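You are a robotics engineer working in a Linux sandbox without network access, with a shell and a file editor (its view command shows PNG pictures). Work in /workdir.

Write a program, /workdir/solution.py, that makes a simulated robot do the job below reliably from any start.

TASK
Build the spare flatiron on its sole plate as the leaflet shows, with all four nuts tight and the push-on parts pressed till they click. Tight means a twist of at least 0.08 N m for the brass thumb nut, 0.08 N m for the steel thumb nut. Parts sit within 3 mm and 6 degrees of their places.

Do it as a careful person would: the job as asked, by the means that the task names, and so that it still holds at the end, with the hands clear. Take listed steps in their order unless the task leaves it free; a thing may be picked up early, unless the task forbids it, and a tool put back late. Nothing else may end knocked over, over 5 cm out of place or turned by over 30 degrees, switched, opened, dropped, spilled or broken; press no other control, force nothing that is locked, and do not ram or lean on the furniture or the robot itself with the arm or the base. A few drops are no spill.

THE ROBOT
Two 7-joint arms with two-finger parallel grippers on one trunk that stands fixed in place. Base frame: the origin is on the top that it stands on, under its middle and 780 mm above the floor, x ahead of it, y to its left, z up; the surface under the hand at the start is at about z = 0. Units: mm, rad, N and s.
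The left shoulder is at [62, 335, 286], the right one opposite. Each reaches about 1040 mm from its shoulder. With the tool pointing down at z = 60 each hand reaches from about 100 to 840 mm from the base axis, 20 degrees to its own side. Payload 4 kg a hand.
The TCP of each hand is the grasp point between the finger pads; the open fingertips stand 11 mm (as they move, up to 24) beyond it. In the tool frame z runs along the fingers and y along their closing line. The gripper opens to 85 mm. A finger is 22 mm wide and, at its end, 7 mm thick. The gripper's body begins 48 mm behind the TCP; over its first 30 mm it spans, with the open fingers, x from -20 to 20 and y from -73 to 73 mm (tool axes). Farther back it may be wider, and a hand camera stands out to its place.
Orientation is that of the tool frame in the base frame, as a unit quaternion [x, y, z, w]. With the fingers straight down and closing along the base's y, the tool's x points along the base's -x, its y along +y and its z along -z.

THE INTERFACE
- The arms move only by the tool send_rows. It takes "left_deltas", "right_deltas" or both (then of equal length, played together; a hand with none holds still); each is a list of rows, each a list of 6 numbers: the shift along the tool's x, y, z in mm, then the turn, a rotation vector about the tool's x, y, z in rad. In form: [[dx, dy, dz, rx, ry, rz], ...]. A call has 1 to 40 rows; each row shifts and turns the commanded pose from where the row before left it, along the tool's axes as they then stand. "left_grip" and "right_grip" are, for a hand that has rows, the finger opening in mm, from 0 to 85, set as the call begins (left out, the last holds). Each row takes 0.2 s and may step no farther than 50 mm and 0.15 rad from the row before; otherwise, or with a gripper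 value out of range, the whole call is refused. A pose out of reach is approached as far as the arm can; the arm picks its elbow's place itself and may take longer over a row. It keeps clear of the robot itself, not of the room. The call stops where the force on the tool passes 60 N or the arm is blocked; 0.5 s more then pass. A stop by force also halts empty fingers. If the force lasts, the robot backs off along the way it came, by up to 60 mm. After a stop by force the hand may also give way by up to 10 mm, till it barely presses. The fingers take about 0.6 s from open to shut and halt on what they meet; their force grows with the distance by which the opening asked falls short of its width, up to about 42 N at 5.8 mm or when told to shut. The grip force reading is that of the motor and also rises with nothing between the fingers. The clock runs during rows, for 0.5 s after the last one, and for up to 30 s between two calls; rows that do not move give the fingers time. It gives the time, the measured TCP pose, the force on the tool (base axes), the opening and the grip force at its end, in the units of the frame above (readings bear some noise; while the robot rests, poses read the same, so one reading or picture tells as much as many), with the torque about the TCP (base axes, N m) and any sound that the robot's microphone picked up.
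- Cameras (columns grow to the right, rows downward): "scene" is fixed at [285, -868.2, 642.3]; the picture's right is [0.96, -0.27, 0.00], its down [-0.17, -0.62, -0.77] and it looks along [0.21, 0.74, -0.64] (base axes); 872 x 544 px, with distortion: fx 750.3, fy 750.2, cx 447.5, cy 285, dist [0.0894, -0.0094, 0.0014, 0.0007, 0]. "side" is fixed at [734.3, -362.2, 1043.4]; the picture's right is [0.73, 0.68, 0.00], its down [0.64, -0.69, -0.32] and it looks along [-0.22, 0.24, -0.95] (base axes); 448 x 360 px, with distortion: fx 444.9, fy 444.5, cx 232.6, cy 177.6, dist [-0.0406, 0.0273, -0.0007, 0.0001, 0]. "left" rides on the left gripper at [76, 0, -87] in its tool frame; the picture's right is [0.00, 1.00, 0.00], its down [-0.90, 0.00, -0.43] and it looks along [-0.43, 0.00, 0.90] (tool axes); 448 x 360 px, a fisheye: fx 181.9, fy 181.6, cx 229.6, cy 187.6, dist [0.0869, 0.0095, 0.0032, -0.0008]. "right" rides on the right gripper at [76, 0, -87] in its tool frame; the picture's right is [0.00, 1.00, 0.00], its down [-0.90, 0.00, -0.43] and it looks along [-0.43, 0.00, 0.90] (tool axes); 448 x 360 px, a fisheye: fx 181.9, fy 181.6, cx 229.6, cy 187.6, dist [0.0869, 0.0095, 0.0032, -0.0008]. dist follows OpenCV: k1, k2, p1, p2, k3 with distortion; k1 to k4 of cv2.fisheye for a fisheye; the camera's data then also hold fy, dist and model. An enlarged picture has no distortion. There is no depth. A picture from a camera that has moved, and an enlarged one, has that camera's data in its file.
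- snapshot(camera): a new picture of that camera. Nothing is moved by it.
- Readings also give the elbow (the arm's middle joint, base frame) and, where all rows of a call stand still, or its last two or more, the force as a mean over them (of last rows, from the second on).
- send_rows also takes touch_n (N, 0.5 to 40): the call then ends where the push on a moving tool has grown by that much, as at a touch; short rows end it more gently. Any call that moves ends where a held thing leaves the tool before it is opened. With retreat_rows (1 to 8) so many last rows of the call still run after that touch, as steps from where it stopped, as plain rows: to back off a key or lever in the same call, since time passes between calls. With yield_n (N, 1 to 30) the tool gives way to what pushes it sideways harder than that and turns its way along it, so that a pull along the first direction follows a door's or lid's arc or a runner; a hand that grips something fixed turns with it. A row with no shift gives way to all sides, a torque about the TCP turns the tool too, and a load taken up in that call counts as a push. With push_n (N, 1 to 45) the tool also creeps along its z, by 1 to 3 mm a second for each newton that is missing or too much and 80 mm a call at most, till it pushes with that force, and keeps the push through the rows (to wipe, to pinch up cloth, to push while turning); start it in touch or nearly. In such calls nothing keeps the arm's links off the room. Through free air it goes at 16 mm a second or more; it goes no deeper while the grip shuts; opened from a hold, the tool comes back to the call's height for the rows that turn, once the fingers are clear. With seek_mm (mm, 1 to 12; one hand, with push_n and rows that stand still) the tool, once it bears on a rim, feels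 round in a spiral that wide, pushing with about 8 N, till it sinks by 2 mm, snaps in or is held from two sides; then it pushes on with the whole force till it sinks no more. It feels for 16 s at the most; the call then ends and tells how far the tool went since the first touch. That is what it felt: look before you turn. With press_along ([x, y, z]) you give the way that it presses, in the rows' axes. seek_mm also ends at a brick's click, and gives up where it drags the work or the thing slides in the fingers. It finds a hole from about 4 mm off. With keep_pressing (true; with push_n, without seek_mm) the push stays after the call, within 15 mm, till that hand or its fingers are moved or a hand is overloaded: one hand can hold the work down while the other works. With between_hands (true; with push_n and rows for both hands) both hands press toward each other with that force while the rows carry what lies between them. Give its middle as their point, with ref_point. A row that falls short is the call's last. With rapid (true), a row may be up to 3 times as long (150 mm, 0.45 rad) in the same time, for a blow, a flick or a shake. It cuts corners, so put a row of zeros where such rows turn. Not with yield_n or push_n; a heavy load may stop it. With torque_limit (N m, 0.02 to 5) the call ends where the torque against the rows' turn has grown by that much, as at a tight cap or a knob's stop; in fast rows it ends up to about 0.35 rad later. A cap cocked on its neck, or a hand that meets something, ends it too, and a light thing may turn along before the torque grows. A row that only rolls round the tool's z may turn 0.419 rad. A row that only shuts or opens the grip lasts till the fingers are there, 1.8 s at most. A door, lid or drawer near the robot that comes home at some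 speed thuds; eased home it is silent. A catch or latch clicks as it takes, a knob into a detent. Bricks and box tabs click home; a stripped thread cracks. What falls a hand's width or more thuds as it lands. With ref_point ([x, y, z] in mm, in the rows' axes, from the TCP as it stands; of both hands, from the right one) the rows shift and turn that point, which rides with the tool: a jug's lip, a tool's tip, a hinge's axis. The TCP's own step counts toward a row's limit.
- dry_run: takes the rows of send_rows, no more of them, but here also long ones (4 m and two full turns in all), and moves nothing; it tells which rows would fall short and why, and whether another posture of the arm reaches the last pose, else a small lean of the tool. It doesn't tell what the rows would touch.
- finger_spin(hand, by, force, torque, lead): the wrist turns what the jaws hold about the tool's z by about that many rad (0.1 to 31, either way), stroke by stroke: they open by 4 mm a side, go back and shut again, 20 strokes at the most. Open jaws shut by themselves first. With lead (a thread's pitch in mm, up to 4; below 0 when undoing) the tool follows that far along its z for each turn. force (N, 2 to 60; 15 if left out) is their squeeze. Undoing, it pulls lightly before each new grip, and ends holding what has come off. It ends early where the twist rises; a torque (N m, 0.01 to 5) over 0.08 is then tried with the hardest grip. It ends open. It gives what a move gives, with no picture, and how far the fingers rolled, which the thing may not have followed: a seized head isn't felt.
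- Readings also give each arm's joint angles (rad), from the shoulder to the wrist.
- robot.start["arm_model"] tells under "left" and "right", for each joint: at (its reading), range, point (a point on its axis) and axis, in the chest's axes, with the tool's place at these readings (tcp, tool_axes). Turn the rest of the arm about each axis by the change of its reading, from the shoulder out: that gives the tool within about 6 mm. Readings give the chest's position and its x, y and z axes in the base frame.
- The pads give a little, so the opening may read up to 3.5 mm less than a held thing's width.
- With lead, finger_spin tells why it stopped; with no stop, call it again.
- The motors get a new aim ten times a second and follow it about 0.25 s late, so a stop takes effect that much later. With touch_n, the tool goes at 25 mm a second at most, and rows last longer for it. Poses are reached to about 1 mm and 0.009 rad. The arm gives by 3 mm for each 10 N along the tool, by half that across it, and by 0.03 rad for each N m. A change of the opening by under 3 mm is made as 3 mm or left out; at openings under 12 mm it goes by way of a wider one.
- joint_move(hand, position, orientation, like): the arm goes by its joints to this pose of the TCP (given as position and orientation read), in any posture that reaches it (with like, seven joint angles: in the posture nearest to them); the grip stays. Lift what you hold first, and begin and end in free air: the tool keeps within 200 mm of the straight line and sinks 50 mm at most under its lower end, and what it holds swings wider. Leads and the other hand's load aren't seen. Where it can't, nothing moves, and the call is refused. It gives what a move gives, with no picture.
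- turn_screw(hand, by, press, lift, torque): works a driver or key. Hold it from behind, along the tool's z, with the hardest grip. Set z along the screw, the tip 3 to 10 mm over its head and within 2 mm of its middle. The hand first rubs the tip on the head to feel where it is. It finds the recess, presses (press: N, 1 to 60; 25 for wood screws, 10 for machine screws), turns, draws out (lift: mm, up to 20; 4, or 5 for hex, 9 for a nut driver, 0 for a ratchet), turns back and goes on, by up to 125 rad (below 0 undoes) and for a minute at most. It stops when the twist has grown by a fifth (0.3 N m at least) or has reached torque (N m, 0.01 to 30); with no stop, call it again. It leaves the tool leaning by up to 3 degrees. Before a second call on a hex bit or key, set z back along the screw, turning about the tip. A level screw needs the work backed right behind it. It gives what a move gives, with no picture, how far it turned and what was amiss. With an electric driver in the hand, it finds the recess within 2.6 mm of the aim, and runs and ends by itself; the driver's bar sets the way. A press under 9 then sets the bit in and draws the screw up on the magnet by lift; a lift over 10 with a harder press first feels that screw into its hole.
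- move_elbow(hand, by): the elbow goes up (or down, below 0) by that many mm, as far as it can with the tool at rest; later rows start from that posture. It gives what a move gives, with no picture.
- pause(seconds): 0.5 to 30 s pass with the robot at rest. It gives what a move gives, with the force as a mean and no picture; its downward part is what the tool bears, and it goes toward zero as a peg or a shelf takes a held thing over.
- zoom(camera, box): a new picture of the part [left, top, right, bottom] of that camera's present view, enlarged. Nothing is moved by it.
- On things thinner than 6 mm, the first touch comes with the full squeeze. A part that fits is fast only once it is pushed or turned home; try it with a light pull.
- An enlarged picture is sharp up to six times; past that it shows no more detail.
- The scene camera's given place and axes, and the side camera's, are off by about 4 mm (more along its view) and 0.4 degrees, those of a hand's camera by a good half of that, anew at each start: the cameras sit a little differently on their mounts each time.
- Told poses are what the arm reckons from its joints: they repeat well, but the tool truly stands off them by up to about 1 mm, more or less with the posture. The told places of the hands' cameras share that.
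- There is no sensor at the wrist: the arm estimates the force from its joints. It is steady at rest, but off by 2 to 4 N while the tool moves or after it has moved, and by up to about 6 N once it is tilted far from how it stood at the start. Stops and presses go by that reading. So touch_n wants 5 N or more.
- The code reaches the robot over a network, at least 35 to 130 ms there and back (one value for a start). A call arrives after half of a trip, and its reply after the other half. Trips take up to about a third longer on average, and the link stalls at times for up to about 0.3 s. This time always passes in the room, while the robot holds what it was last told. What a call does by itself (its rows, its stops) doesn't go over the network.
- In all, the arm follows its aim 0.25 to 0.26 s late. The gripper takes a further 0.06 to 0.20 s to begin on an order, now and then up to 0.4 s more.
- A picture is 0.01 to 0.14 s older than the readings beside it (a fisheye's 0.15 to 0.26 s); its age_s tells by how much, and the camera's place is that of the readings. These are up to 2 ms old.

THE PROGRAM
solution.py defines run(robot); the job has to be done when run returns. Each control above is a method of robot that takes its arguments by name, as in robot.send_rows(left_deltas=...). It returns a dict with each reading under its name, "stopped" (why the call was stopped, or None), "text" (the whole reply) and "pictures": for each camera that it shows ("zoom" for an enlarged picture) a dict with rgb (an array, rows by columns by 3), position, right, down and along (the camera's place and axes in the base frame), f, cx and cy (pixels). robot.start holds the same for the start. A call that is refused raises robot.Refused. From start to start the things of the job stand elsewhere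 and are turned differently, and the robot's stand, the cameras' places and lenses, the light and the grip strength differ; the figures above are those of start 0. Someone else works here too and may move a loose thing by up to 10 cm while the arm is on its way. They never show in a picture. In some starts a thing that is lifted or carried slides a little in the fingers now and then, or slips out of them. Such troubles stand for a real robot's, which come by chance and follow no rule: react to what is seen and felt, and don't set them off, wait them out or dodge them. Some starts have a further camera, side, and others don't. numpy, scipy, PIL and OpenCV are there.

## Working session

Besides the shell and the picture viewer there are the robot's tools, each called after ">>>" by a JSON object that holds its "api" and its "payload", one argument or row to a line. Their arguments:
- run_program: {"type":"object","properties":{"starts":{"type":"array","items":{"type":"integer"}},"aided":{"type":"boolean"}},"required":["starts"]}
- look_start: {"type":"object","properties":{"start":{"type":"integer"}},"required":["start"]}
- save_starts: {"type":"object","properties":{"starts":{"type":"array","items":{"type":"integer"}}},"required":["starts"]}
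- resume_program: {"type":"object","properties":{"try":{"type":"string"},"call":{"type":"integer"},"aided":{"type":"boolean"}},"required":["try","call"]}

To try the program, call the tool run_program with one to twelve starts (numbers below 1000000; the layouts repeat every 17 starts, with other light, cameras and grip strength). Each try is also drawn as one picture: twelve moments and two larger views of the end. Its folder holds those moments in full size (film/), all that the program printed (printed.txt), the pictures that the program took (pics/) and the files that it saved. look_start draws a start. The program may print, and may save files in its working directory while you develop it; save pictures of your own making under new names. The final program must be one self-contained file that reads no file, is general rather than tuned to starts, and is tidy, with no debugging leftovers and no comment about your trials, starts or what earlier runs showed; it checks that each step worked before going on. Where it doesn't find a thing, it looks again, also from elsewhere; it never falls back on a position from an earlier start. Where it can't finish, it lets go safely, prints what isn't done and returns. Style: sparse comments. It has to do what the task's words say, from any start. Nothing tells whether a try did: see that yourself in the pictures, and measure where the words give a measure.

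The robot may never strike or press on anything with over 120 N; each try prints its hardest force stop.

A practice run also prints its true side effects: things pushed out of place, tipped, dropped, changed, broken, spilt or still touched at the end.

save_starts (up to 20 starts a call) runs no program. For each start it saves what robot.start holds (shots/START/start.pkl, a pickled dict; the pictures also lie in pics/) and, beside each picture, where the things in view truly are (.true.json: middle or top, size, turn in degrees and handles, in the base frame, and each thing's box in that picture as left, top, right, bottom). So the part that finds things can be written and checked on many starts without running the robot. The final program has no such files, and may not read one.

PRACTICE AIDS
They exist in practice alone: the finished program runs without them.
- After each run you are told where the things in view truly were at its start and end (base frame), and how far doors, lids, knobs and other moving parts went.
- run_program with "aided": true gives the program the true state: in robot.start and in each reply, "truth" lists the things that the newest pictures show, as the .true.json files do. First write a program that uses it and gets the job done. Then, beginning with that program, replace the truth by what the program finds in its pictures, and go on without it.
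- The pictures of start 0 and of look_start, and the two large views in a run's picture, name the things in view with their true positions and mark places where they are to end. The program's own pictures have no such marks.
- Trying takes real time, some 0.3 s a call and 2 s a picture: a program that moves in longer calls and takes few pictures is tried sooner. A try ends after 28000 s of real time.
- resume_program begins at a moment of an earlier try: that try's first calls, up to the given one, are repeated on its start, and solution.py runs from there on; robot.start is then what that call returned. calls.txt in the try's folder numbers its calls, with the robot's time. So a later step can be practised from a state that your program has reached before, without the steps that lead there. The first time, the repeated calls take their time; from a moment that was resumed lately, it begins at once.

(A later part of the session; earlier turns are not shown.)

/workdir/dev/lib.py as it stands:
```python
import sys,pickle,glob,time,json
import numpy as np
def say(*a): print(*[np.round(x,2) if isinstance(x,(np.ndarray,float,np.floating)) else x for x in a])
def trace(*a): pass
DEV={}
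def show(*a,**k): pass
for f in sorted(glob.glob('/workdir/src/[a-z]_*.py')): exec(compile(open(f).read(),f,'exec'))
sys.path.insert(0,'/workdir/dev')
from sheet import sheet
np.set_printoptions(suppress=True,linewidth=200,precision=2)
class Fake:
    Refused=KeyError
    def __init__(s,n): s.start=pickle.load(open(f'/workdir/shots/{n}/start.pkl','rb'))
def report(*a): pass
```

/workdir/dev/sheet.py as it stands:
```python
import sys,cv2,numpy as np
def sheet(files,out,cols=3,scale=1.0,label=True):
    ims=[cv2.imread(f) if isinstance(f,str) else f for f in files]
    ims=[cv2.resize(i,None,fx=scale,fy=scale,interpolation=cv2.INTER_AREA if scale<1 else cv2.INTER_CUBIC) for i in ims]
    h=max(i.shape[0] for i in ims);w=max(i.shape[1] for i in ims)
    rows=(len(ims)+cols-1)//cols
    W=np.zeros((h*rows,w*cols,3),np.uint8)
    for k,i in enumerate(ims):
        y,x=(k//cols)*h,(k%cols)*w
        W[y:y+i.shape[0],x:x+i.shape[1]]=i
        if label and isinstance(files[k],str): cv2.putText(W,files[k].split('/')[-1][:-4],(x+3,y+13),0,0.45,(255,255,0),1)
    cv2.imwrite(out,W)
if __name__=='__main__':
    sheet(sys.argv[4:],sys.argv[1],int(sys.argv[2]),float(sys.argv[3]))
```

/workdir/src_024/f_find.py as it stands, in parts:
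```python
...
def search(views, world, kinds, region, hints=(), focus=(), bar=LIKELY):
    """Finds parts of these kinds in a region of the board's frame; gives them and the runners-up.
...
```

View /workdir/pics/s.png

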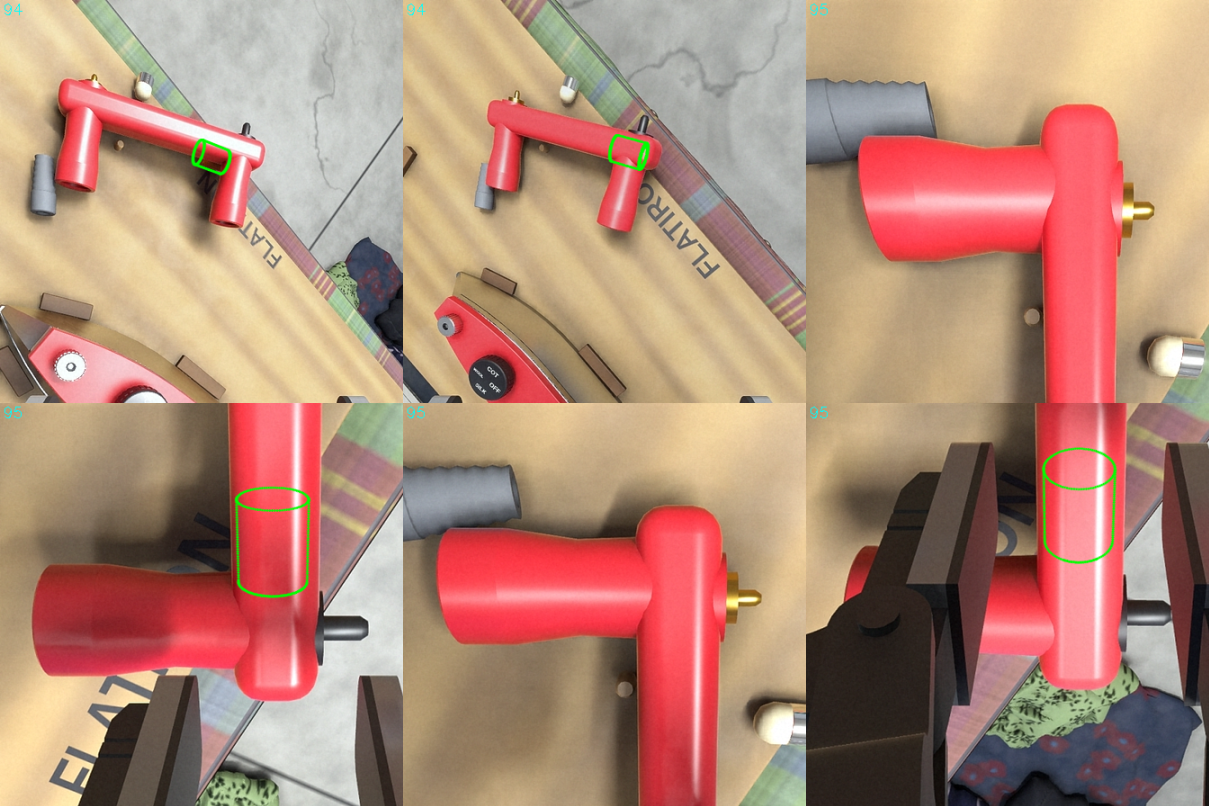

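```bash
cd /workdir && for r in runs/02[1234]_start*; do echo "$(basename $r): $(grep -h "TROUBLE" $r/log.txt | sed -e 's/^\[\([0-9]*\) [0-9]*s\] TROUBLE /\1 /' | cut -c1-60 | tr '\n' ';') $(grep -c thud $r/log.txt)"; done
```

```text
021_start10: 168 [ 534.9  -192.42   17.  ] the hand fell short;169 [ 366.12 -161.81   17.  ] the hand fell short;193 [558.18  -8.43  17.  ] the hand fell short; 0
021_start14:  0
022_start1: 649 fuse its pins are not where they were;836 fuse the fingers did not close on the part;872 fuse its pins are not where they were;2017 front steel nut there is no room to turn the nut; 0
022_start10: 190 left brass nut there is no room to turn the nut;210 left brass nut there is no room to turn the nut;260 left brass nut it does not go over its pins;317 left brass nut it does not go over its pins;374 left brass nut it does not go over its pins;636 left brass nut it does not go over its pins;893 left brass nut there is no way to grasp it;1155 left brass nut there is no way to grasp it;1401 left brass nut there is no room to turn the nut;1421 left brass nut there is no room to turn the nut;1628 left brass nut there is no room to turn the nut;1844 left brass nut there is no room to turn the nut;2094 left brass nut its pins are not where they were;2134 left brass nut its pins are not where they were;2183 right brass nut its pins are not where they were;2228 right brass nut its pins are not where they were;2444 right brass nut its pins are not where they were;2481 right brass nut its pins are not where they were;2677 right brass nut there is no way to grasp it;2710 right brass nut its pins are not where they were;2751 right brass nut its pins are not where they were;3006 right brass nut its pins are not where they were;3047 right brass nut its pins are not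 where they were;3281 right brass nut its pins are not where they were;3315 right brass nut its pins are not where they were;3532 right brass nut there is no way to grasp it;3778 right brass nut its pins are not where they were;4053 right brass nut its pins are not where they were; 0
022_start12:  0
022_start14: 186 left brass nut the hand fell short;219 left brass nut the part is not where it was;255 left brass nut its pins are not where they were;296 left brass nut its pins are not where they were;473 left brass nut its pins are not where they were;514 left brass nut its pins are not where they were;524 left brass nut the hand fell short;726 left brass nut the fingers did not close on the part;816 left brass nut its pins are not where they were;860 left brass nut its pins are not where they were;1281 left brass nut its pins are not where they were;1325 left brass nut its pins are not where they were;1359 right brass nut its pins are not where they were;1403 right brass nut its pins are not where they were;1621 right brass nut its pins are not where they were;1662 right brass nut its pins are not where they were;1874 right brass nut its pins are not where they were;2143 right brass nut its pins are not where they were;2365 right brass nut its pins are not where they were;2610 right brass nut its pins are not where they were;2614 right brass nut stopped in row 13 (right hand): the for;2619 right brass nut stopped in row 7 (right hand): the forc;2623 right brass nut stopped in row 7 (right hand): the forc;2629 right brass nut the hand fell short;2635 right brass nut the hand fell short;2641 right brass nut the hand fell short; 0
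022_start16: 210 left brass nut the hand fell short;214 left brass nut the part left the fingers;265 left brass nut its pins are not where they were;317 left brass nut the fingers did not close on the part;634 left brass nut there is no way to grasp it; 0
022_start2:  0
022_start3: 201 left brass nut it is not on its pins;237 left brass nut the fingers did not close on the part;270 left brass nut the fingers did not close on the part;517 left brass nut its pins are not where they were;557 left brass nut its pins are not where they were;772 left brass nut its pins are not where they were; 1
022_start5: 212 left brass nut there is no room to turn the nut;266 left brass nut it does not go over its pins;306 left brass nut its pins are not where they were;366 left brass nut it does not go over its pins;409 left brass nut the part slid in the fingers;461 left brass nut it does not go over its pins;518 left brass nut it does not go over its pins;596 left brass nut it does not go over its pins;884 left brass nut its pins are not where they were;1096 left brass nut its pins are not where they were;1134 left brass nut its pins are not where they were;1578 left brass nut its pins are not where they were;1816 left brass nut its pins are not where they were;1847 right brass nut its pins are not where they were;1891 right brass nut its pins are not where they were;2103 right brass nut its pins are not where they were;2144 right brass nut its pins are not where they were;2354 right brass nut there is no way to grasp it;2639 right brass nut it does not go over its pins;2912 right brass nut it does not go over its pins;3111 right brass nut there is no way to grasp it;3390 right brass nut it does not go over its pins;3642 right brass nut it does not go over its pins;3855 right brass nut there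 is no way to grasp it;4286 right brass nut it does not go over its pins;4706 right brass nut its pins are not where they were;5362 right brass nut its pins are not where they were; 0
022_start6: 190 left brass nut the hand fell short;196 left brass nut the hand fell short;278 left brass nut its pins are not where they were;319 left brass nut its pins are not where they were;493 left brass nut its pins are not where they were;497 left brass nut the hand fell short; 1
022_start7: 1338 bulb the fingers did not close on the part;1375 bulb the fingers did not close on the part; 0
022_start8:  0
022_start9: 176 left brass nut the part is not where it was;662 spindle there is no way to grasp it;682 spindle there is no way to grasp it; 0
023_start18: 695 cover the fingers did not close on the part;808 front steel nut stopped in row 22 (left hand): the arm w; 0
023_start19: 567 thermostat it is not on its pins;662 spindle its pins are not where they were; 0
023_start20: 747 block the part slid in the fingers; 0
023_start22:  0
023_start23: 861 deck the part slid in the fingers; 0
023_start25: 203 left brass nut the part is not where it was;1299 sleeve the fingers did not close on the part; 0
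023_start26:  0
023_start28: 1172 handle the part slid in the fingers; 0
023_start29:  0
023_start30: 507 spindle the part is not where it was; 0
023_start32: 1501 sleeve the part slid in the fingers; 0
023_start33: 527 thermostat it is not on its pins;738 fuse the part is not where it was; 0
024_start17:  0
024_start21: 605 block the part slid in the fingers; 0
024_start23:  0
024_start24: 121 element the part left the fingers;717 block the part slid in the fingers;795 fuse there is no way to grasp it;824 fuse there is no way to grasp it;1753 sleeve the part slid in the fingers;1807 sleeve the part slid in the fingers;1866 sleeve the part slid in the fingers; 0
024_start26: 510 thermostat the part slid in the fingers;814 cover the part left the fingers; 0
024_start27: 1264 sleeve the part slid in the fingers; 0
024_start30: 1361 sleeve the part slid in the fingers; 0
024_start31: 621 thermostat the part is not where it was; 0
024_start35:  0
024_start37:  0
024_start43:  0
024_start45: 1123 knob it does not go over its pins;1232 handle the part left the fingers; 1
RUN 022 causes: (1) straight move between two vantage poses hit the rear long stud (sole is loose on the board, board loose on table); (2) plan_strokes clearance==level margin bug; (3) find() chose the other nut while one sat on the stud; (4) fuse lifted after pressing took the block along; (5) outer knuckle model too slim (handle); (6) programs share my 4 GB: surveys OOM-killed with 12 in parallel; (7) s9 spindle along board edge needs end-to-end hold. Cap dev runs (abort early): batch took 7 h.
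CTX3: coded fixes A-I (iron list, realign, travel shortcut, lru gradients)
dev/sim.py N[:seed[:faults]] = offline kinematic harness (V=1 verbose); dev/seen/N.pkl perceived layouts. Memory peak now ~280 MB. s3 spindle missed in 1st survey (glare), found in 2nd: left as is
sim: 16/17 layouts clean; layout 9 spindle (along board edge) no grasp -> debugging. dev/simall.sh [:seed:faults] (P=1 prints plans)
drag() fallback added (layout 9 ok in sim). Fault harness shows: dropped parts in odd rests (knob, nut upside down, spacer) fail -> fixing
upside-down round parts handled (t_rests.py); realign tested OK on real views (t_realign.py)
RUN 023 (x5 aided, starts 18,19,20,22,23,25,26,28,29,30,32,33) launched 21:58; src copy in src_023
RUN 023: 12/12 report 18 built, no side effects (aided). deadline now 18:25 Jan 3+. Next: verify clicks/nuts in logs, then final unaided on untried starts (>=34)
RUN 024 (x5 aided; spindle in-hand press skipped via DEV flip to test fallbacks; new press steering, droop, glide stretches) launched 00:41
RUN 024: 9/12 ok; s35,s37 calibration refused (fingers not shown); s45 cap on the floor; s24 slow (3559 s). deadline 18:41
```

```bash
cd /workdir; cat > dev/scores.py <<'EOF'
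import re,glob,sys,collections
import numpy as np
D=collections.defaultdict(list)
for f in sorted(glob.glob(f'/workdir/runs/{sys.argv[1]}_start*/log.txt')):
    step=None; run=f.split('/')[-2]
    for l in open(f):
        m=re.search(r'===== (.*) real',l)
        if m: step=m.group(1).replace('left ','').replace('right ','').replace('front ','').replace('rear ','')
        m=re.search(r'\] pins \[.*\] \[.*\] (\S+) \d',l)
        if m: D['pins',step].append((float(m.group(1)),run))
        m=re.search(r'\] inspect \[.*\] \[.*\] (\S+)',l)
        if m: D['inspect',step].append((float(m.group(1)),run))
        m=re.search(r'\] measure .*float64\(([\d.]+)\)',l)
        if m: D['measure',step].append((max(map(float,re.findall(r'float64\(([\d.]+)\)',l))),run))
        m=re.search(r'\]   held \[.*\] \[.*\] (\S+) ',l)
        if m: D['held',step].append((float(m.group(1)),run))
for k in sorted(D,key=lambda k:k[0]):
    v=sorted(D[k]); print(k[0],k[1],len(v),'med',np.median([a for a,b in v]).round(2),'low',[(a,b[1:3]+'s'+b[9:]) for a,b in v[:4]])
EOF
python3 dev/scores.py '02[34]'
```

```text
held element 44 med 0.87 low [(0.85, '23s28'), (0.85, '23s28'), (0.85, '23s30'), (0.85, '23s30')]
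held plate 44 med 0.87 low [(0.84, '23s18'), (0.84, '23s18'), (0.84, '23s23'), (0.84, '23s23')]
held brass nut 108 med 0.88 low [(0.78, '23s18'), (0.78, '23s20'), (0.8, '23s18'), (0.8, '23s20')]
held spacer 44 med 0.78 low [(0.58, '23s18'), (0.6, '24s21'), (0.62, '23s29'), (0.62, '24s23')]
held thermostat 68 med 0.86 low [(0.62, '24s23'), (0.65, '24s23'), (0.72, '24s26'), (0.77, '23s25')]
held spindle 60 med 0.74 low [(0.62, '23s26'), (0.64, '23s23'), (0.66, '24s26'), (0.66, '24s26')]
held block 62 med 0.77 low [(0.52, '24s21'), (0.58, '24s24'), (0.63, '23s20'), (0.71, '23s29')]
held fuse 52 med 0.74 low [(0.57, '23s18'), (0.57, '23s19'), (0.6, '23s33'), (0.61, '23s22')]
held cover 44 med 0.72 low [(0.58, '24s26'), (0.59, '23s25'), (0.59, '24s26'), (0.6, '23s25')]
held deck 48 med 0.87 low [(0.7, '23s23'), (0.82, '23s19'), (0.83, '23s19'), (0.85, '23s18')]
held steel nut 102 med 0.86 low [(0.74, '23s20'), (0.77, '23s20'), (0.78, '24s21'), (0.79, '23s19')]
held knob 54 med 0.79 low [(0.57, '24s45'), (0.63, '24s27'), (0.67, '23s25'), (0.7, '23s22')]
held handle 120 med 0.78 low [(0.18, '23s29'), (0.18, '24s26'), (0.55, '23s28'), (0.55, '24s21')]
held bulb 52 med 0.7 low [(0.55, '23s19'), (0.57, '24s45'), (0.58, '23s25'), (0.61, '24s26')]
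held sleeve 86 med 0.59 low [(0.31, '24s30'), (0.35, '23s30'), (0.39, '24s27'), (0.4, '24s24')]
held cap 46 med 0.79 low [(0.73, '23s19'), (0.74, '23s32'), (0.74, '24s30'), (0.76, '24s27')]
inspect element 22 med 0.89 low [(0.71, '23s20'), (0.77, '23s22'), (0.78, '23s26'), (0.79, '24s26')]
inspect plate 22 med 0.86 low [(0.76, '24s23'), (0.82, '24s17'), (0.83, '23s19'), (0.83, '23s33')]
inspect brass nut 132 med 0.77 low [(0.7, '23s22'), (0.7, '23s25'), (0.7, '24s45'), (0.71, '23s22')]
inspect spacer 22 med 0.84 low [(0.76, '23s26'), (0.78, '23s33'), (0.78, '24s24'), (0.81, '23s20')]
inspect thermostat 24 med 0.86 low [(0.61, '23s19'), (0.69, '23s22'), (0.71, '23s30'), (0.75, '23s28')]
inspect spindle 38 med 0.88 low [(0.69, '23s26'), (0.69, '23s29'), (0.74, '23s25'), (0.78, '23s33')]
inspect block 22 med 0.74 low [(0.57, '24s31'), (0.67, '23s30'), (0.7, '23s28'), (0.7, '24s17')]
inspect fuse 28 med 0.9 low [(0.79, '23s22'), (0.79, '24s17'), (0.82, '23s22'), (0.84, '23s32')]
inspect cover 22 med 0.7 low [(0.61, '23s25'), (0.63, '23s28'), (0.63, '23s30'), (0.65, '24s26')]
inspect deck 22 med 0.88 low [(0.74, '23s26'), (0.8, '23s18'), (0.81, '23s30'), (0.83, '24s26')]
inspect steel nut 132 med 0.79 low [(0.7, '24s43'), (0.71, '23s19'), (0.71, '23s30'), (0.74, '23s22')]
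inspect knob 35 med 0.84 low [(0.72, '24s43'), (0.75, '24s26'), (0.77, '23s25'), (0.78, '23s32')]
inspect handle 36 med 0.74 low [(0.64, '24s45'), (0.67, '23s28'), (0.67, '24s17'), (0.7, '23s23')]
inspect bulb 35 med 0.83 low [(0.68, '23s25'), (0.77, '24s26'), (0.79, '23s22'), (0.8, '23s23')]
inspect sleeve 24 med 0.55 low [(0.48, '24s27'), (0.52, '23s25'), (0.52, '24s23'), (0.53, '23s19')]
inspect cap 26 med 0.77 low [(0.73, '24s21'), (0.74, '23s25'), (0.74, '24s17'), (0.75, '23s19')]
measure element 23 med 0.9 low [(0.87, '23s32'), (0.87, '24s17'), (0.88, '23s33'), (0.88, '24s21')]
measure plate 22 med 0.9 low [(0.87, '24s30'), (0.88, '23s25'), (0.89, '23s19'), (0.89, '23s23')]
measure brass nut 53 med 0.84 low [(0.2, '23s25'), (0.75, '24s17'), (0.78, '24s43'), (0.8, '23s19')]
measure spacer 22 med 0.84 low [(0.81, '23s19'), (0.81, '24s31'), (0.83, '23s20'), (0.83, '23s32')]
measure thermostat 34 med 0.86 low [(0.14, '24s31'), (0.74, '24s23'), (0.75, '24s45'), (0.78, '23s28')]
measure spindle 32 med 0.78 low [(0.45, '23s30'), (0.75, '23s29'), (0.76, '23s19'), (0.76, '23s22')]
measure block 28 med 0.76 low [(0.66, '24s31'), (0.7, '23s19'), (0.73, '23s20'), (0.73, '23s23')]
measure fuse 27 med 0.81 low [(0.42, '23s33'), (0.7, '23s20'), (0.71, '23s25'), (0.73, '23s30')]
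measure cover 24 med 0.71 low [(0.64, '24s30'), (0.65, '23s25'), (0.66, '23s19'), (0.68, '24s26')]
measure deck 23 med 0.9 low [(0.78, '23s28'), (0.86, '24s21'), (0.87, '23s23'), (0.88, '24s26')]
measure steel nut 51 med 0.82 low [(0.69, '24s24'), (0.75, '23s19'), (0.76, '23s32'), (0.76, '24s30')]
measure knob 25 med 0.82 low [(0.71, '23s28'), (0.73, '24s45'), (0.78, '23s19'), (0.8, '23s29')]
measure handle 60 med 0.85 low [(0.73, '23s18'), (0.73, '23s19'), (0.75, '23s25'), (0.75, '23s28')]
measure bulb 26 med 0.73 low [(0.65, '23s32'), (0.66, '23s19'), (0.66, '23s29'), (0.68, '23s22')]
measure sleeve 39 med 0.78 low [(0.66, '24s27'), (0.67, '24s24'), (0.67, '24s30'), (0.69, '24s24')]
measure cap 23 med 0.82 low [(0.75, '24s43'), (0.76, '24s31'), (0.77, '23s20'), (0.77, '23s25')]
pins element 22 med 0.85 low [(0.73, '23s32'), (0.78, '23s23'), (0.8, '23s19'), (0.82, '23s25')]
pins plate 22 med 0.84 low [(0.71, '23s32'), (0.75, '23s19'), (0.8, '23s18'), (0.8, '23s23')]
pins brass nut 46 med 0.83 low [(0.64, '23s30'), (0.68, '23s22'), (0.69, '24s43'), (0.71, '23s25')]
pins spacer 22 med 0.74 low [(0.65, '24s17'), (0.66, '23s23'), (0.68, '24s23'), (0.69, '23s19')]
pins thermostat 25 med 0.76 low [(0.73, '23s18'), (0.74, '24s21'), (0.74, '24s31'), (0.75, '23s19')]
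pins spindle 23 med 0.77 low [(0.23, '23s19'), (0.3, '23s28'), (0.32, '23s18'), (0.33, '23s20')]
pins block 25 med 0.79 low [(0.72, '24s27'), (0.74, '23s19'), (0.75, '23s20'), (0.76, '23s25')]
pins fuse 22 med 0.86 low [(0.8, '23s20'), (0.81, '24s30'), (0.82, '24s43'), (0.83, '24s45')]
pins cover 22 med 0.8 low [(0.66, '23s32'), (0.74, '23s19'), (0.75, '23s28'), (0.76, '23s25')]
pins deck 23 med 0.75 low [(0.67, '23s32'), (0.69, '24s21'), (0.7, '23s19'), (0.7, '23s25')]
pins steel nut 44 med 0.7 low [(0.56, '24s45'), (0.57, '23s18'), (0.62, '23s19'), (0.62, '23s25')]
pins knob 24 med 0.84 low [(0.33, '24s45'), (0.35, '24s45'), (0.38, '24s45'), (0.7, '23s25')]
pins handle 23 med 0.95 low [(0.82, '23s19'), (0.91, '23s18'), (0.92, '24s30'), (0.92, '24s45')]
pins bulb 22 med 0.83 low [(0.62, '23s19'), (0.73, '23s23'), (0.74, '24s17'), (0.76, '23s20')]
pins sleeve 28 med 0.84 low [(0.78, '23s26'), (0.79, '23s33'), (0.8, '24s31'), (0.8, '24s43')]
pins cap 21 med 0.77 low [(0.71, '24s21'), (0.72, '23s25'), (0.73, '23s32'), (0.74, '24s26')]
```

```bash
cd /workdir && for r in 024_start24 024_start27 024_start30 023_start32; do echo == $r; sed -n '/===== sleeve/,/===== cap/p' runs/$r/log.txt | grep -E "held|grip|plan|TROUBLE|put down" | cut -c1-170; done
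```

```text
== 024_start24
[1710 2856s] plan False right w 16 tool [ 0.  0. -1.] tips -3.19 merit 6.84 lean 95.74 goal [ 0.  1. -0. -0. -0. -1.]
[1715 2862s] grip 12.4 44.3 [ 1.3  0.2 -1. ] [-0.03 -0.47  0.19]
[1719 2868s]   held [-0.29  0.44  0.13] [-0.02  0.43  0.2 ] 0.4 12.4
[1719 2868s]   held [-0.43  0.37  0.85] [-0.01  3.08  0.22] 0.47 12.4
[1719 2868s]    views #122 held cord sleeve
[1721 2871s] put down [ 0.16 -0.01 -0.32] [ 0.5  1.5 -0.6]
[1738 2888s] plan True right w 16 tool [ 0.   -0.21 -0.98] tips 4.0 merit 3.66 lean 0.0 goal [-0.05  0.1   0.99 -0.49  0.87 -0.11]
[1743 2893s] grip 12.4 43.8 [ 0.4  0.9 -1.1] [-0.02 -0.16 -0.4 ]
[1753 2903s]   held [-0.04  0.04 -0.  ] [-0.    0.17 -0.01] 0.45 15.2
[1753 2903s]   held [ 1.8   0.04 -2.11] [-0.01  4.12 -0.05] 0.58 15.2
[1753 2903s]    views #126 held cord sleeve
[1753 2903s] TROUBLE sleeve the part slid in the fingers
[1758 2912s]   held [ 0.11  0.03 -0.12] [-0.01  0.05 -0.05] 0.63 15.2
[1758 2912s]   held [ 0.59  0.03 -0.72] [-0.01  0.54 -0.07] 0.64 15.2
[1758 2912s]    views #127 held cord sleeve
[1760 2914s] put down [-0.14  0.16  2.26] [-0.4 -1.2 -1.1]
[1792 2957s] plan True right w 16 tool [ 0.  0. -1.] tips 1.25 merit 6.58 lean 0.0 goal [-0.96  0.27 -0.    0.    0.   -1.  ]
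[1797 2962s] grip 12.8 43.7 [-0.2  2.   0.4] [-0.24 -0.11 -0.5 ]
[1807 2972s]   held [ 0.24 -0.02 -0.02] [ 0.07 -0.1   0.  ] 0.59 15.6
[1807 2972s]   held [ 1.44  0.04 -1.96] [ 0.15 -2.18  0.01] 0.72 15.6
[1807 2972s]    views #133 held cord sleeve
[1807 2972s] TROUBLE sleeve the part slid in the fingers
[1813 2984s]   held [ 0.09 -0.05 -0.15] [ 0.07 -0.16  0.  ] 0.7 15.6
[1813 2984s]   held [ 0.42 -0.03 -0.9 ] [0.07 1.63 0.  ] 0.61 15.6
[1813 2984s]    views #134 held cord sleeve
[1815 2987s] put down [-0.3   0.22  1.3 ] [1.9 1.3 1.1]
[1850 3030s] plan True right w 16 tool [ 0. -0. -1.] tips 1.25 merit 6.58 lean 0.0 goal [-0.96  0.27 -0.    0.    0.   -1.  ]
[1855 3036s] grip 12.4 44.5 [ 1.5  1.  -0.1] [ 0.14  0.12 -0.68]
[1866 3051s]   held [0.4  0.02 0.02] [0.   0.24 0.01] 0.55 15.2
[1866 3051s]   held [ 1.59  0.02 -1.85] [-0.02 -2.38  0.  ] 0.68 15.2
[1866 3051s]    views #140 held cord sleeve
[1866 3051s] TROUBLE sleeve the part slid in the fingers
[1872 3062s]   held [ 0.11 -0.01 -0.14] [ 0.   -0.19  0.01] 0.7 15.2
[1872 3062s]   held [ 0.57  0.   -1.09] [0.02 1.54 0.  ] 0.57 15.2
[1872 3062s]    views #141 held cord sleeve
[1874 3065s] put down [-0.05 -0.9   1.9 ] [-0.2  1.1  0.4]
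[2085 3428s] plan True right w 16 tool [-0.01 -0.02 -1.  ] tips 1.75 merit 6.35 lean 0.0 goal [-0.96  0.27 -0.    0.    0.   -1.  ]
[2090 3433s] grip 12.8 44.2 [ 1.5  1.  -0.4] [ 0.14 -0.01  0.12]
[2102 3451s]   held [-0.34 -0.01 -0.14] [-0.   -0.49  0.01] 0.58 15.6
[2102 3451s]   held [ 0.88  0.02 -2.29] [ 0.02 -1.49  0.01] 0.61 15.6
[2102 3451s]    views #149 held cord sleeve
== 024_start27
[1221 2044s] plan False right w 16 tool [ 0.18  0.18 -0.97] tips -3.43 merit 5.22 lean 95.74 goal [ 0.  1.  0.  0.  0. -1.]
[1226 2050s] grip 13.7 41.8 [-0.6 -0.6  1.1] [0.23 0.01 0.53]
[1230 2057s]   held [0.05 0.42 0.11] [-0.02  0.09  0.18] 0.39 13.7
[1230 2057s]   held [-0.47  0.02  1.61] [-0.    2.26  0.  ] 0.41 13.7
[1230 2057s]    views #91 held cord sleeve
[1232 2060s] put down [0.07 0.58 0.32] [-0.1 -0.4  1.6]
[1249 2077s] plan True right w 16 tool [ 0.   -0.21 -0.98] tips 3.94 merit 3.98 lean 0.0 goal [-0.05  0.09  0.99 -0.49  0.86 -0.11]
[1254 2082s] grip 13.3 41.8 [-2.9  1.6  1.9] [-0.35 -0.4   0.03]
[1264 2092s]   held [-0.04 -0.01  0.04] [0.01 0.23 0.06] 0.47 15.2
[1264 2092s]   held [ 1.51 -0.01 -1.68] [0.01 4.02 0.03] 0.59 15.2
[1264 2092s]    views #95 held cord sleeve
[1264 2092s] TROUBLE sleeve the part slid in the fingers
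[1269 2101s]   held [ 0.08  0.01 -0.12] [-0.   -0.02 -0.01] 0.62 15.2
[1269 2101s]   held [ 0.45  0.   -0.57] [-0.    0.38 -0.01] 0.63 15.2
[1269 2101s]    views #96 held cord sleeve
[1271 2104s] put down [-0.3  -0.54  2.25] [-0.4  1.9 -0.9]
[1303 2146s] plan True right w 16 tool [ 0.  0. -1.] tips 1.25 merit 6.58 lean 0.0 goal [ 0.51  0.86 -0.   -0.   -0.   -1.  ]
[1308 2152s] grip 13.7 41.7 [-0.7 -0.3  0.2] [-0.05 -0.54 -0.03]
[1317 2160s]   held [ 0.1  -0.   -0.17] [ 0.03 -0.67  0.01] 0.58 15.6
[1317 2160s]   held [ 1.12  0.02 -1.83] [ 0.09 -2.32  0.01] 0.69 15.6
[1317 2160s]    views #102 held cord sleeve
== 024_start30
[1320 2138s] plan False right w 16 tool [ 0.14  0.18 -0.97] tips 3.47 merit 6.57 lean 95.74 goal [ 0.    0.92  0.38  0.    0.38 -0.92]
[1325 2144s] grip 12.7 47.6 [0.8 0.3 0.4] [-0.07 -0.14  0.15]
[1329 2152s]   held [-0.07 -0.25  0.  ] [ 0.07 -0.05 -0.13] 0.31 12.7
[1329 2152s]   held [-0.73 -0.23  1.4 ] [ 0.06 -2.89 -0.11] 0.5 12.7
[1329 2152s]    views #101 held cord sleeve
[1331 2154s] put down [ 0.1 -0.1 -1.8] [-0.1 -0.5  3.2]
[1346 2169s] plan True right w 16 tool [-0.   -0.21 -0.98] tips 4.0 merit 3.66 lean 0.0 goal [-0.05  0.09  0.99 -0.49  0.87 -0.11]
[1351 2174s] grip 12.7 47.8 [0.5 1.8 0.3] [-0.1  -0.58  0.29]
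[1361 2185s]   held [-0.25 -0.   -0.04] [-0.    0.49 -0.01] 0.49 15.1
[1361 2185s]   held [ 1.56 -0.07 -2.01] [-0.01  4.36 -0.05] 0.61 15.1
[1361 2185s]    views #105 held cord sleeve
[1361 2185s] TROUBLE sleeve the part slid in the fingers
[1366 2193s]   held [ 0.06  0.05 -0.1 ] [ 0.   -0.03  0.  ] 0.64 15.1
[1366 2193s]   held [ 0.36  0.04 -0.46] [-0.    0.27 -0.01] 0.64 15.1
[1366 2193s]    views #106 held cord sleeve
[1368 2196s] put down [0.   0.38 2.2 ] [-0.8  1.   1.8]
[1400 2235s] plan True right w 16 tool [ 0.  0. -1.] tips 1.25 merit 6.58 lean 0.0 goal [ 0.25 -0.97 -0.    0.    0.   -1.  ]
[1405 2240s] grip 13.2 47.9 [1.  0.  0.1] [-0.33 -0.3   0.45]
[1415 2251s]   held [ 0.04 -0.   -0.12] [ 0.01  0.41 -0.01] 0.57 15.6
[1415 2251s]   held [ 1.38 -0.01 -2.32] [-0.   -0.41 -0.  ] 0.61 15.6
[1415 2251s]    views #112 held cord sleeve
== 023_start32
[1485 2545s] plan True right w 16 tool [-0.21 -0.02 -0.98] tips 4.0 merit 3.66 lean 0.01 goal [-0.05  0.09  0.99 -0.5   0.86 -0.11]
[1490 2549s] grip 12.7 45.1 [-0.3 -1.9  0.2] [-0.03 -0.01 -0.43]
[1501 2564s]   held [ 0.04 -0.    0.01] [-0.    0.24 -0.01] 0.47 15.1
[1501 2564s]   held [ 1.95  0.05 -2.07] [0.01 4.16 0.05] 0.59 15.1
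[1501 2564s]    views #105 held cord sleeve
[1501 2564s] TROUBLE sleeve the part slid in the fingers
[1506 2572s]   held [ 0.03 -0.   -0.15] [-0.   -0.07 -0.02] 0.63 15.1
[1506 2572s]   held [ 0.45  0.01 -0.64] [-0.    0.31 -0.  ] 0.65 15.1
[1506 2572s]    views #106 held cord sleeve
[1508 2575s] put down [-0.56 -0.3   2.57] [-1.3 -4.5  2.7]
[1543 2618s] plan True right w 16 tool [ 0.  0. -1.] tips 1.25 merit 6.58 lean 0.01 goal [-0.26 -0.97 -0.   -0.    0.   -1.  ]
[1548 2624s] grip 12.5 45.0 [ 0.6 -1.2  2.8] [-0.3   0.32 -0.29]
[1557 2634s]   held [-0.04 -0.02 -0.11] [-0.02  0.22  0.  ] 0.55 14.8
[1557 2634s]   held [ 0.9  -0.02 -1.65] [-0.02  0.06  0.  ] 0.55 14.8
[1557 2634s]    views #112 held cord sleeve
```

```bash
cd /workdir && export OMP_NUM_THREADS=1 OPENBLAS_NUM_THREADS=1; python3 dev/scores.py 024 | grep -E "pins (spindle|knob)"; grep -h -B1 -A1 "held.* 0.18 " runs/023_start29/log.txt runs/024_start26/log.txt; sed -n '/===== spindle/,/===== block/p' runs/024_start45/log.txt | cut -c1-170; sed -n '/===== knob/,/TROUBLE/p' runs/024_start45/log.txt | grep -E "pins|sight" ; python3 dev/v.py 024_start45 4 0.6 "[79,81,88]"; cp pics/s.png pics/s1.png;  python3 dev/v.py 024_start24 4 0.6 "[122,126,127,133]"; python3 dev/sheet.py pics/s2.png 1 1 pics/s1.png pics/s.png
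```

```text
pins spindle 10 med 0.8 low [(0.76, '24s43'), (0.77, '24s30'), (0.78, '24s23'), (0.8, '24s17')]
pins knob 12 med 0.83 low [(0.33, '24s45'), (0.35, '24s45'), (0.38, '24s45'), (0.79, '24s27')]
[1097 1882s] grip 26.7 48.0 [ 0.6 -0.3  1.7] [-0.12 -0.09  0.1 ]
[1101 1889s]   held [-0.13 -0.03 -0.33] [ 0.08 -1.08  0.14] 0.18 26.7
[1101 1889s]   held [-0.03  0.02  0.07] [-1.05 -3.72  1.05] 0.79 26.7
--
[1246 2182s] grip 20.0 46.2 [2.8 1.2 4.2] [ 0.05  0.49 -0.21]
[1250 2189s]   held [-0.24 -0.09  0.03] [ 0.2  -0.15 -0.31] 0.18 20.0
[1250 2189s]   held [-3.03 -0.28  4.56] [-0.24 -2.1   0.17] 0.78 20.0
[560 1052s] ===== spindle real 2759 cpu 192
[572 1081s] close 2  spindle:79/t90 | leads cpu 198
[572 1081s]    views #36 close
[581 1101s] measure spindle [-0.41  0.17  0.86] [ 0.   -0.    0.04] [np.float64(0.76)] 90.0
[581 1101s]    views #37 pick spindle
[581 1101s] plan True right w 12 tool [-0.21 -0.01 -0.98] tips 4.13 merit 5.7 lean 0.01 goal [-0.1   0.18  0.98 -0.47  0.86 -0.21]
[586 1106s] grip 11.6 45.8 [ 1.1 -0.3 -0.8] [-0.26 -0.09  0.29]
[586 1106s] sight [array([-11.,  36., -50.]), array([-11., -36., -50.])] [1. 1.] 21.3 15
[594 1119s] pins [2.07 2.35 0.1 ] [-6.79  8.76 -0.  ] 0.82 2
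[594 1119s]    views #38 pins spindle
[597 1122s]   held [-0.24  0.04 -0.05] [-0.01  0.62 -0.04] 0.76 11.6
[597 1122s]   held [-0.2   0.04 -0.09] [-0.01  0.87 -0.04] 0.76 11.6
[597 1122s]    views #39 held spindle
[599 1125s] touch [-0.28  0.08  1.42] [ 0.8  4.3 -1.1]
[607 1134s] inspect [ 0.3  -0.47  2.31] [-0.26  0.51 -0.11] 0.86
[607 1134s]    views #40 inspect spindle
[612 1141s] top [ 0.35  0.42 -6.94] True 5.6
[613 1143s]   press 12 [0.9 0.1 6.3] [-0.77 -0.56 -3.96] [-0.24  0.    0.33] 5.6 tips [ 0.06  0.08 -0.3 ]
[614 1145s]    reply send_rows {'right_deltas': '6 rows'} |  | heard: snap
[614 1145s]   press 22 [-0.3 -1.7 12.8] [-1.69 -1.33 -9.14] [-0.14  0.   -0.67] 5.6 tips [ 0.14  0.14 -1.3 ]
[623 1153s] inspect [-0.52 -1.18  1.11] [ 0.01  0.22 -0.01] 0.9
[623 1153s]    views #41 inspect spindle
[623 1153s] ===== block real 2953 cpu 201
[1097 1991s] sight [array([-0., 51., -0.]), array([ -0., -51.,  -0.])] [1. 1.] 38.4 18
[1103 1998s] pins [ 0.2  -1.16 -0.72] [0. 0. 0.] 0.33 2
[1103 1998s]    views #79 pins knob
[1110 2005s] sight [array([ 0., 51., -0.]), array([  0., -51.,  -0.])] [1. 1.] 38.36 18
[1116 2010s] pins [-0.   -0.05 -0.34] [0. 0. 0.] 0.35 2
[1116 2010s]    views #81 pins knob
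[1123 2017s] TROUBLE knob it does not go over its pins
6
4
```

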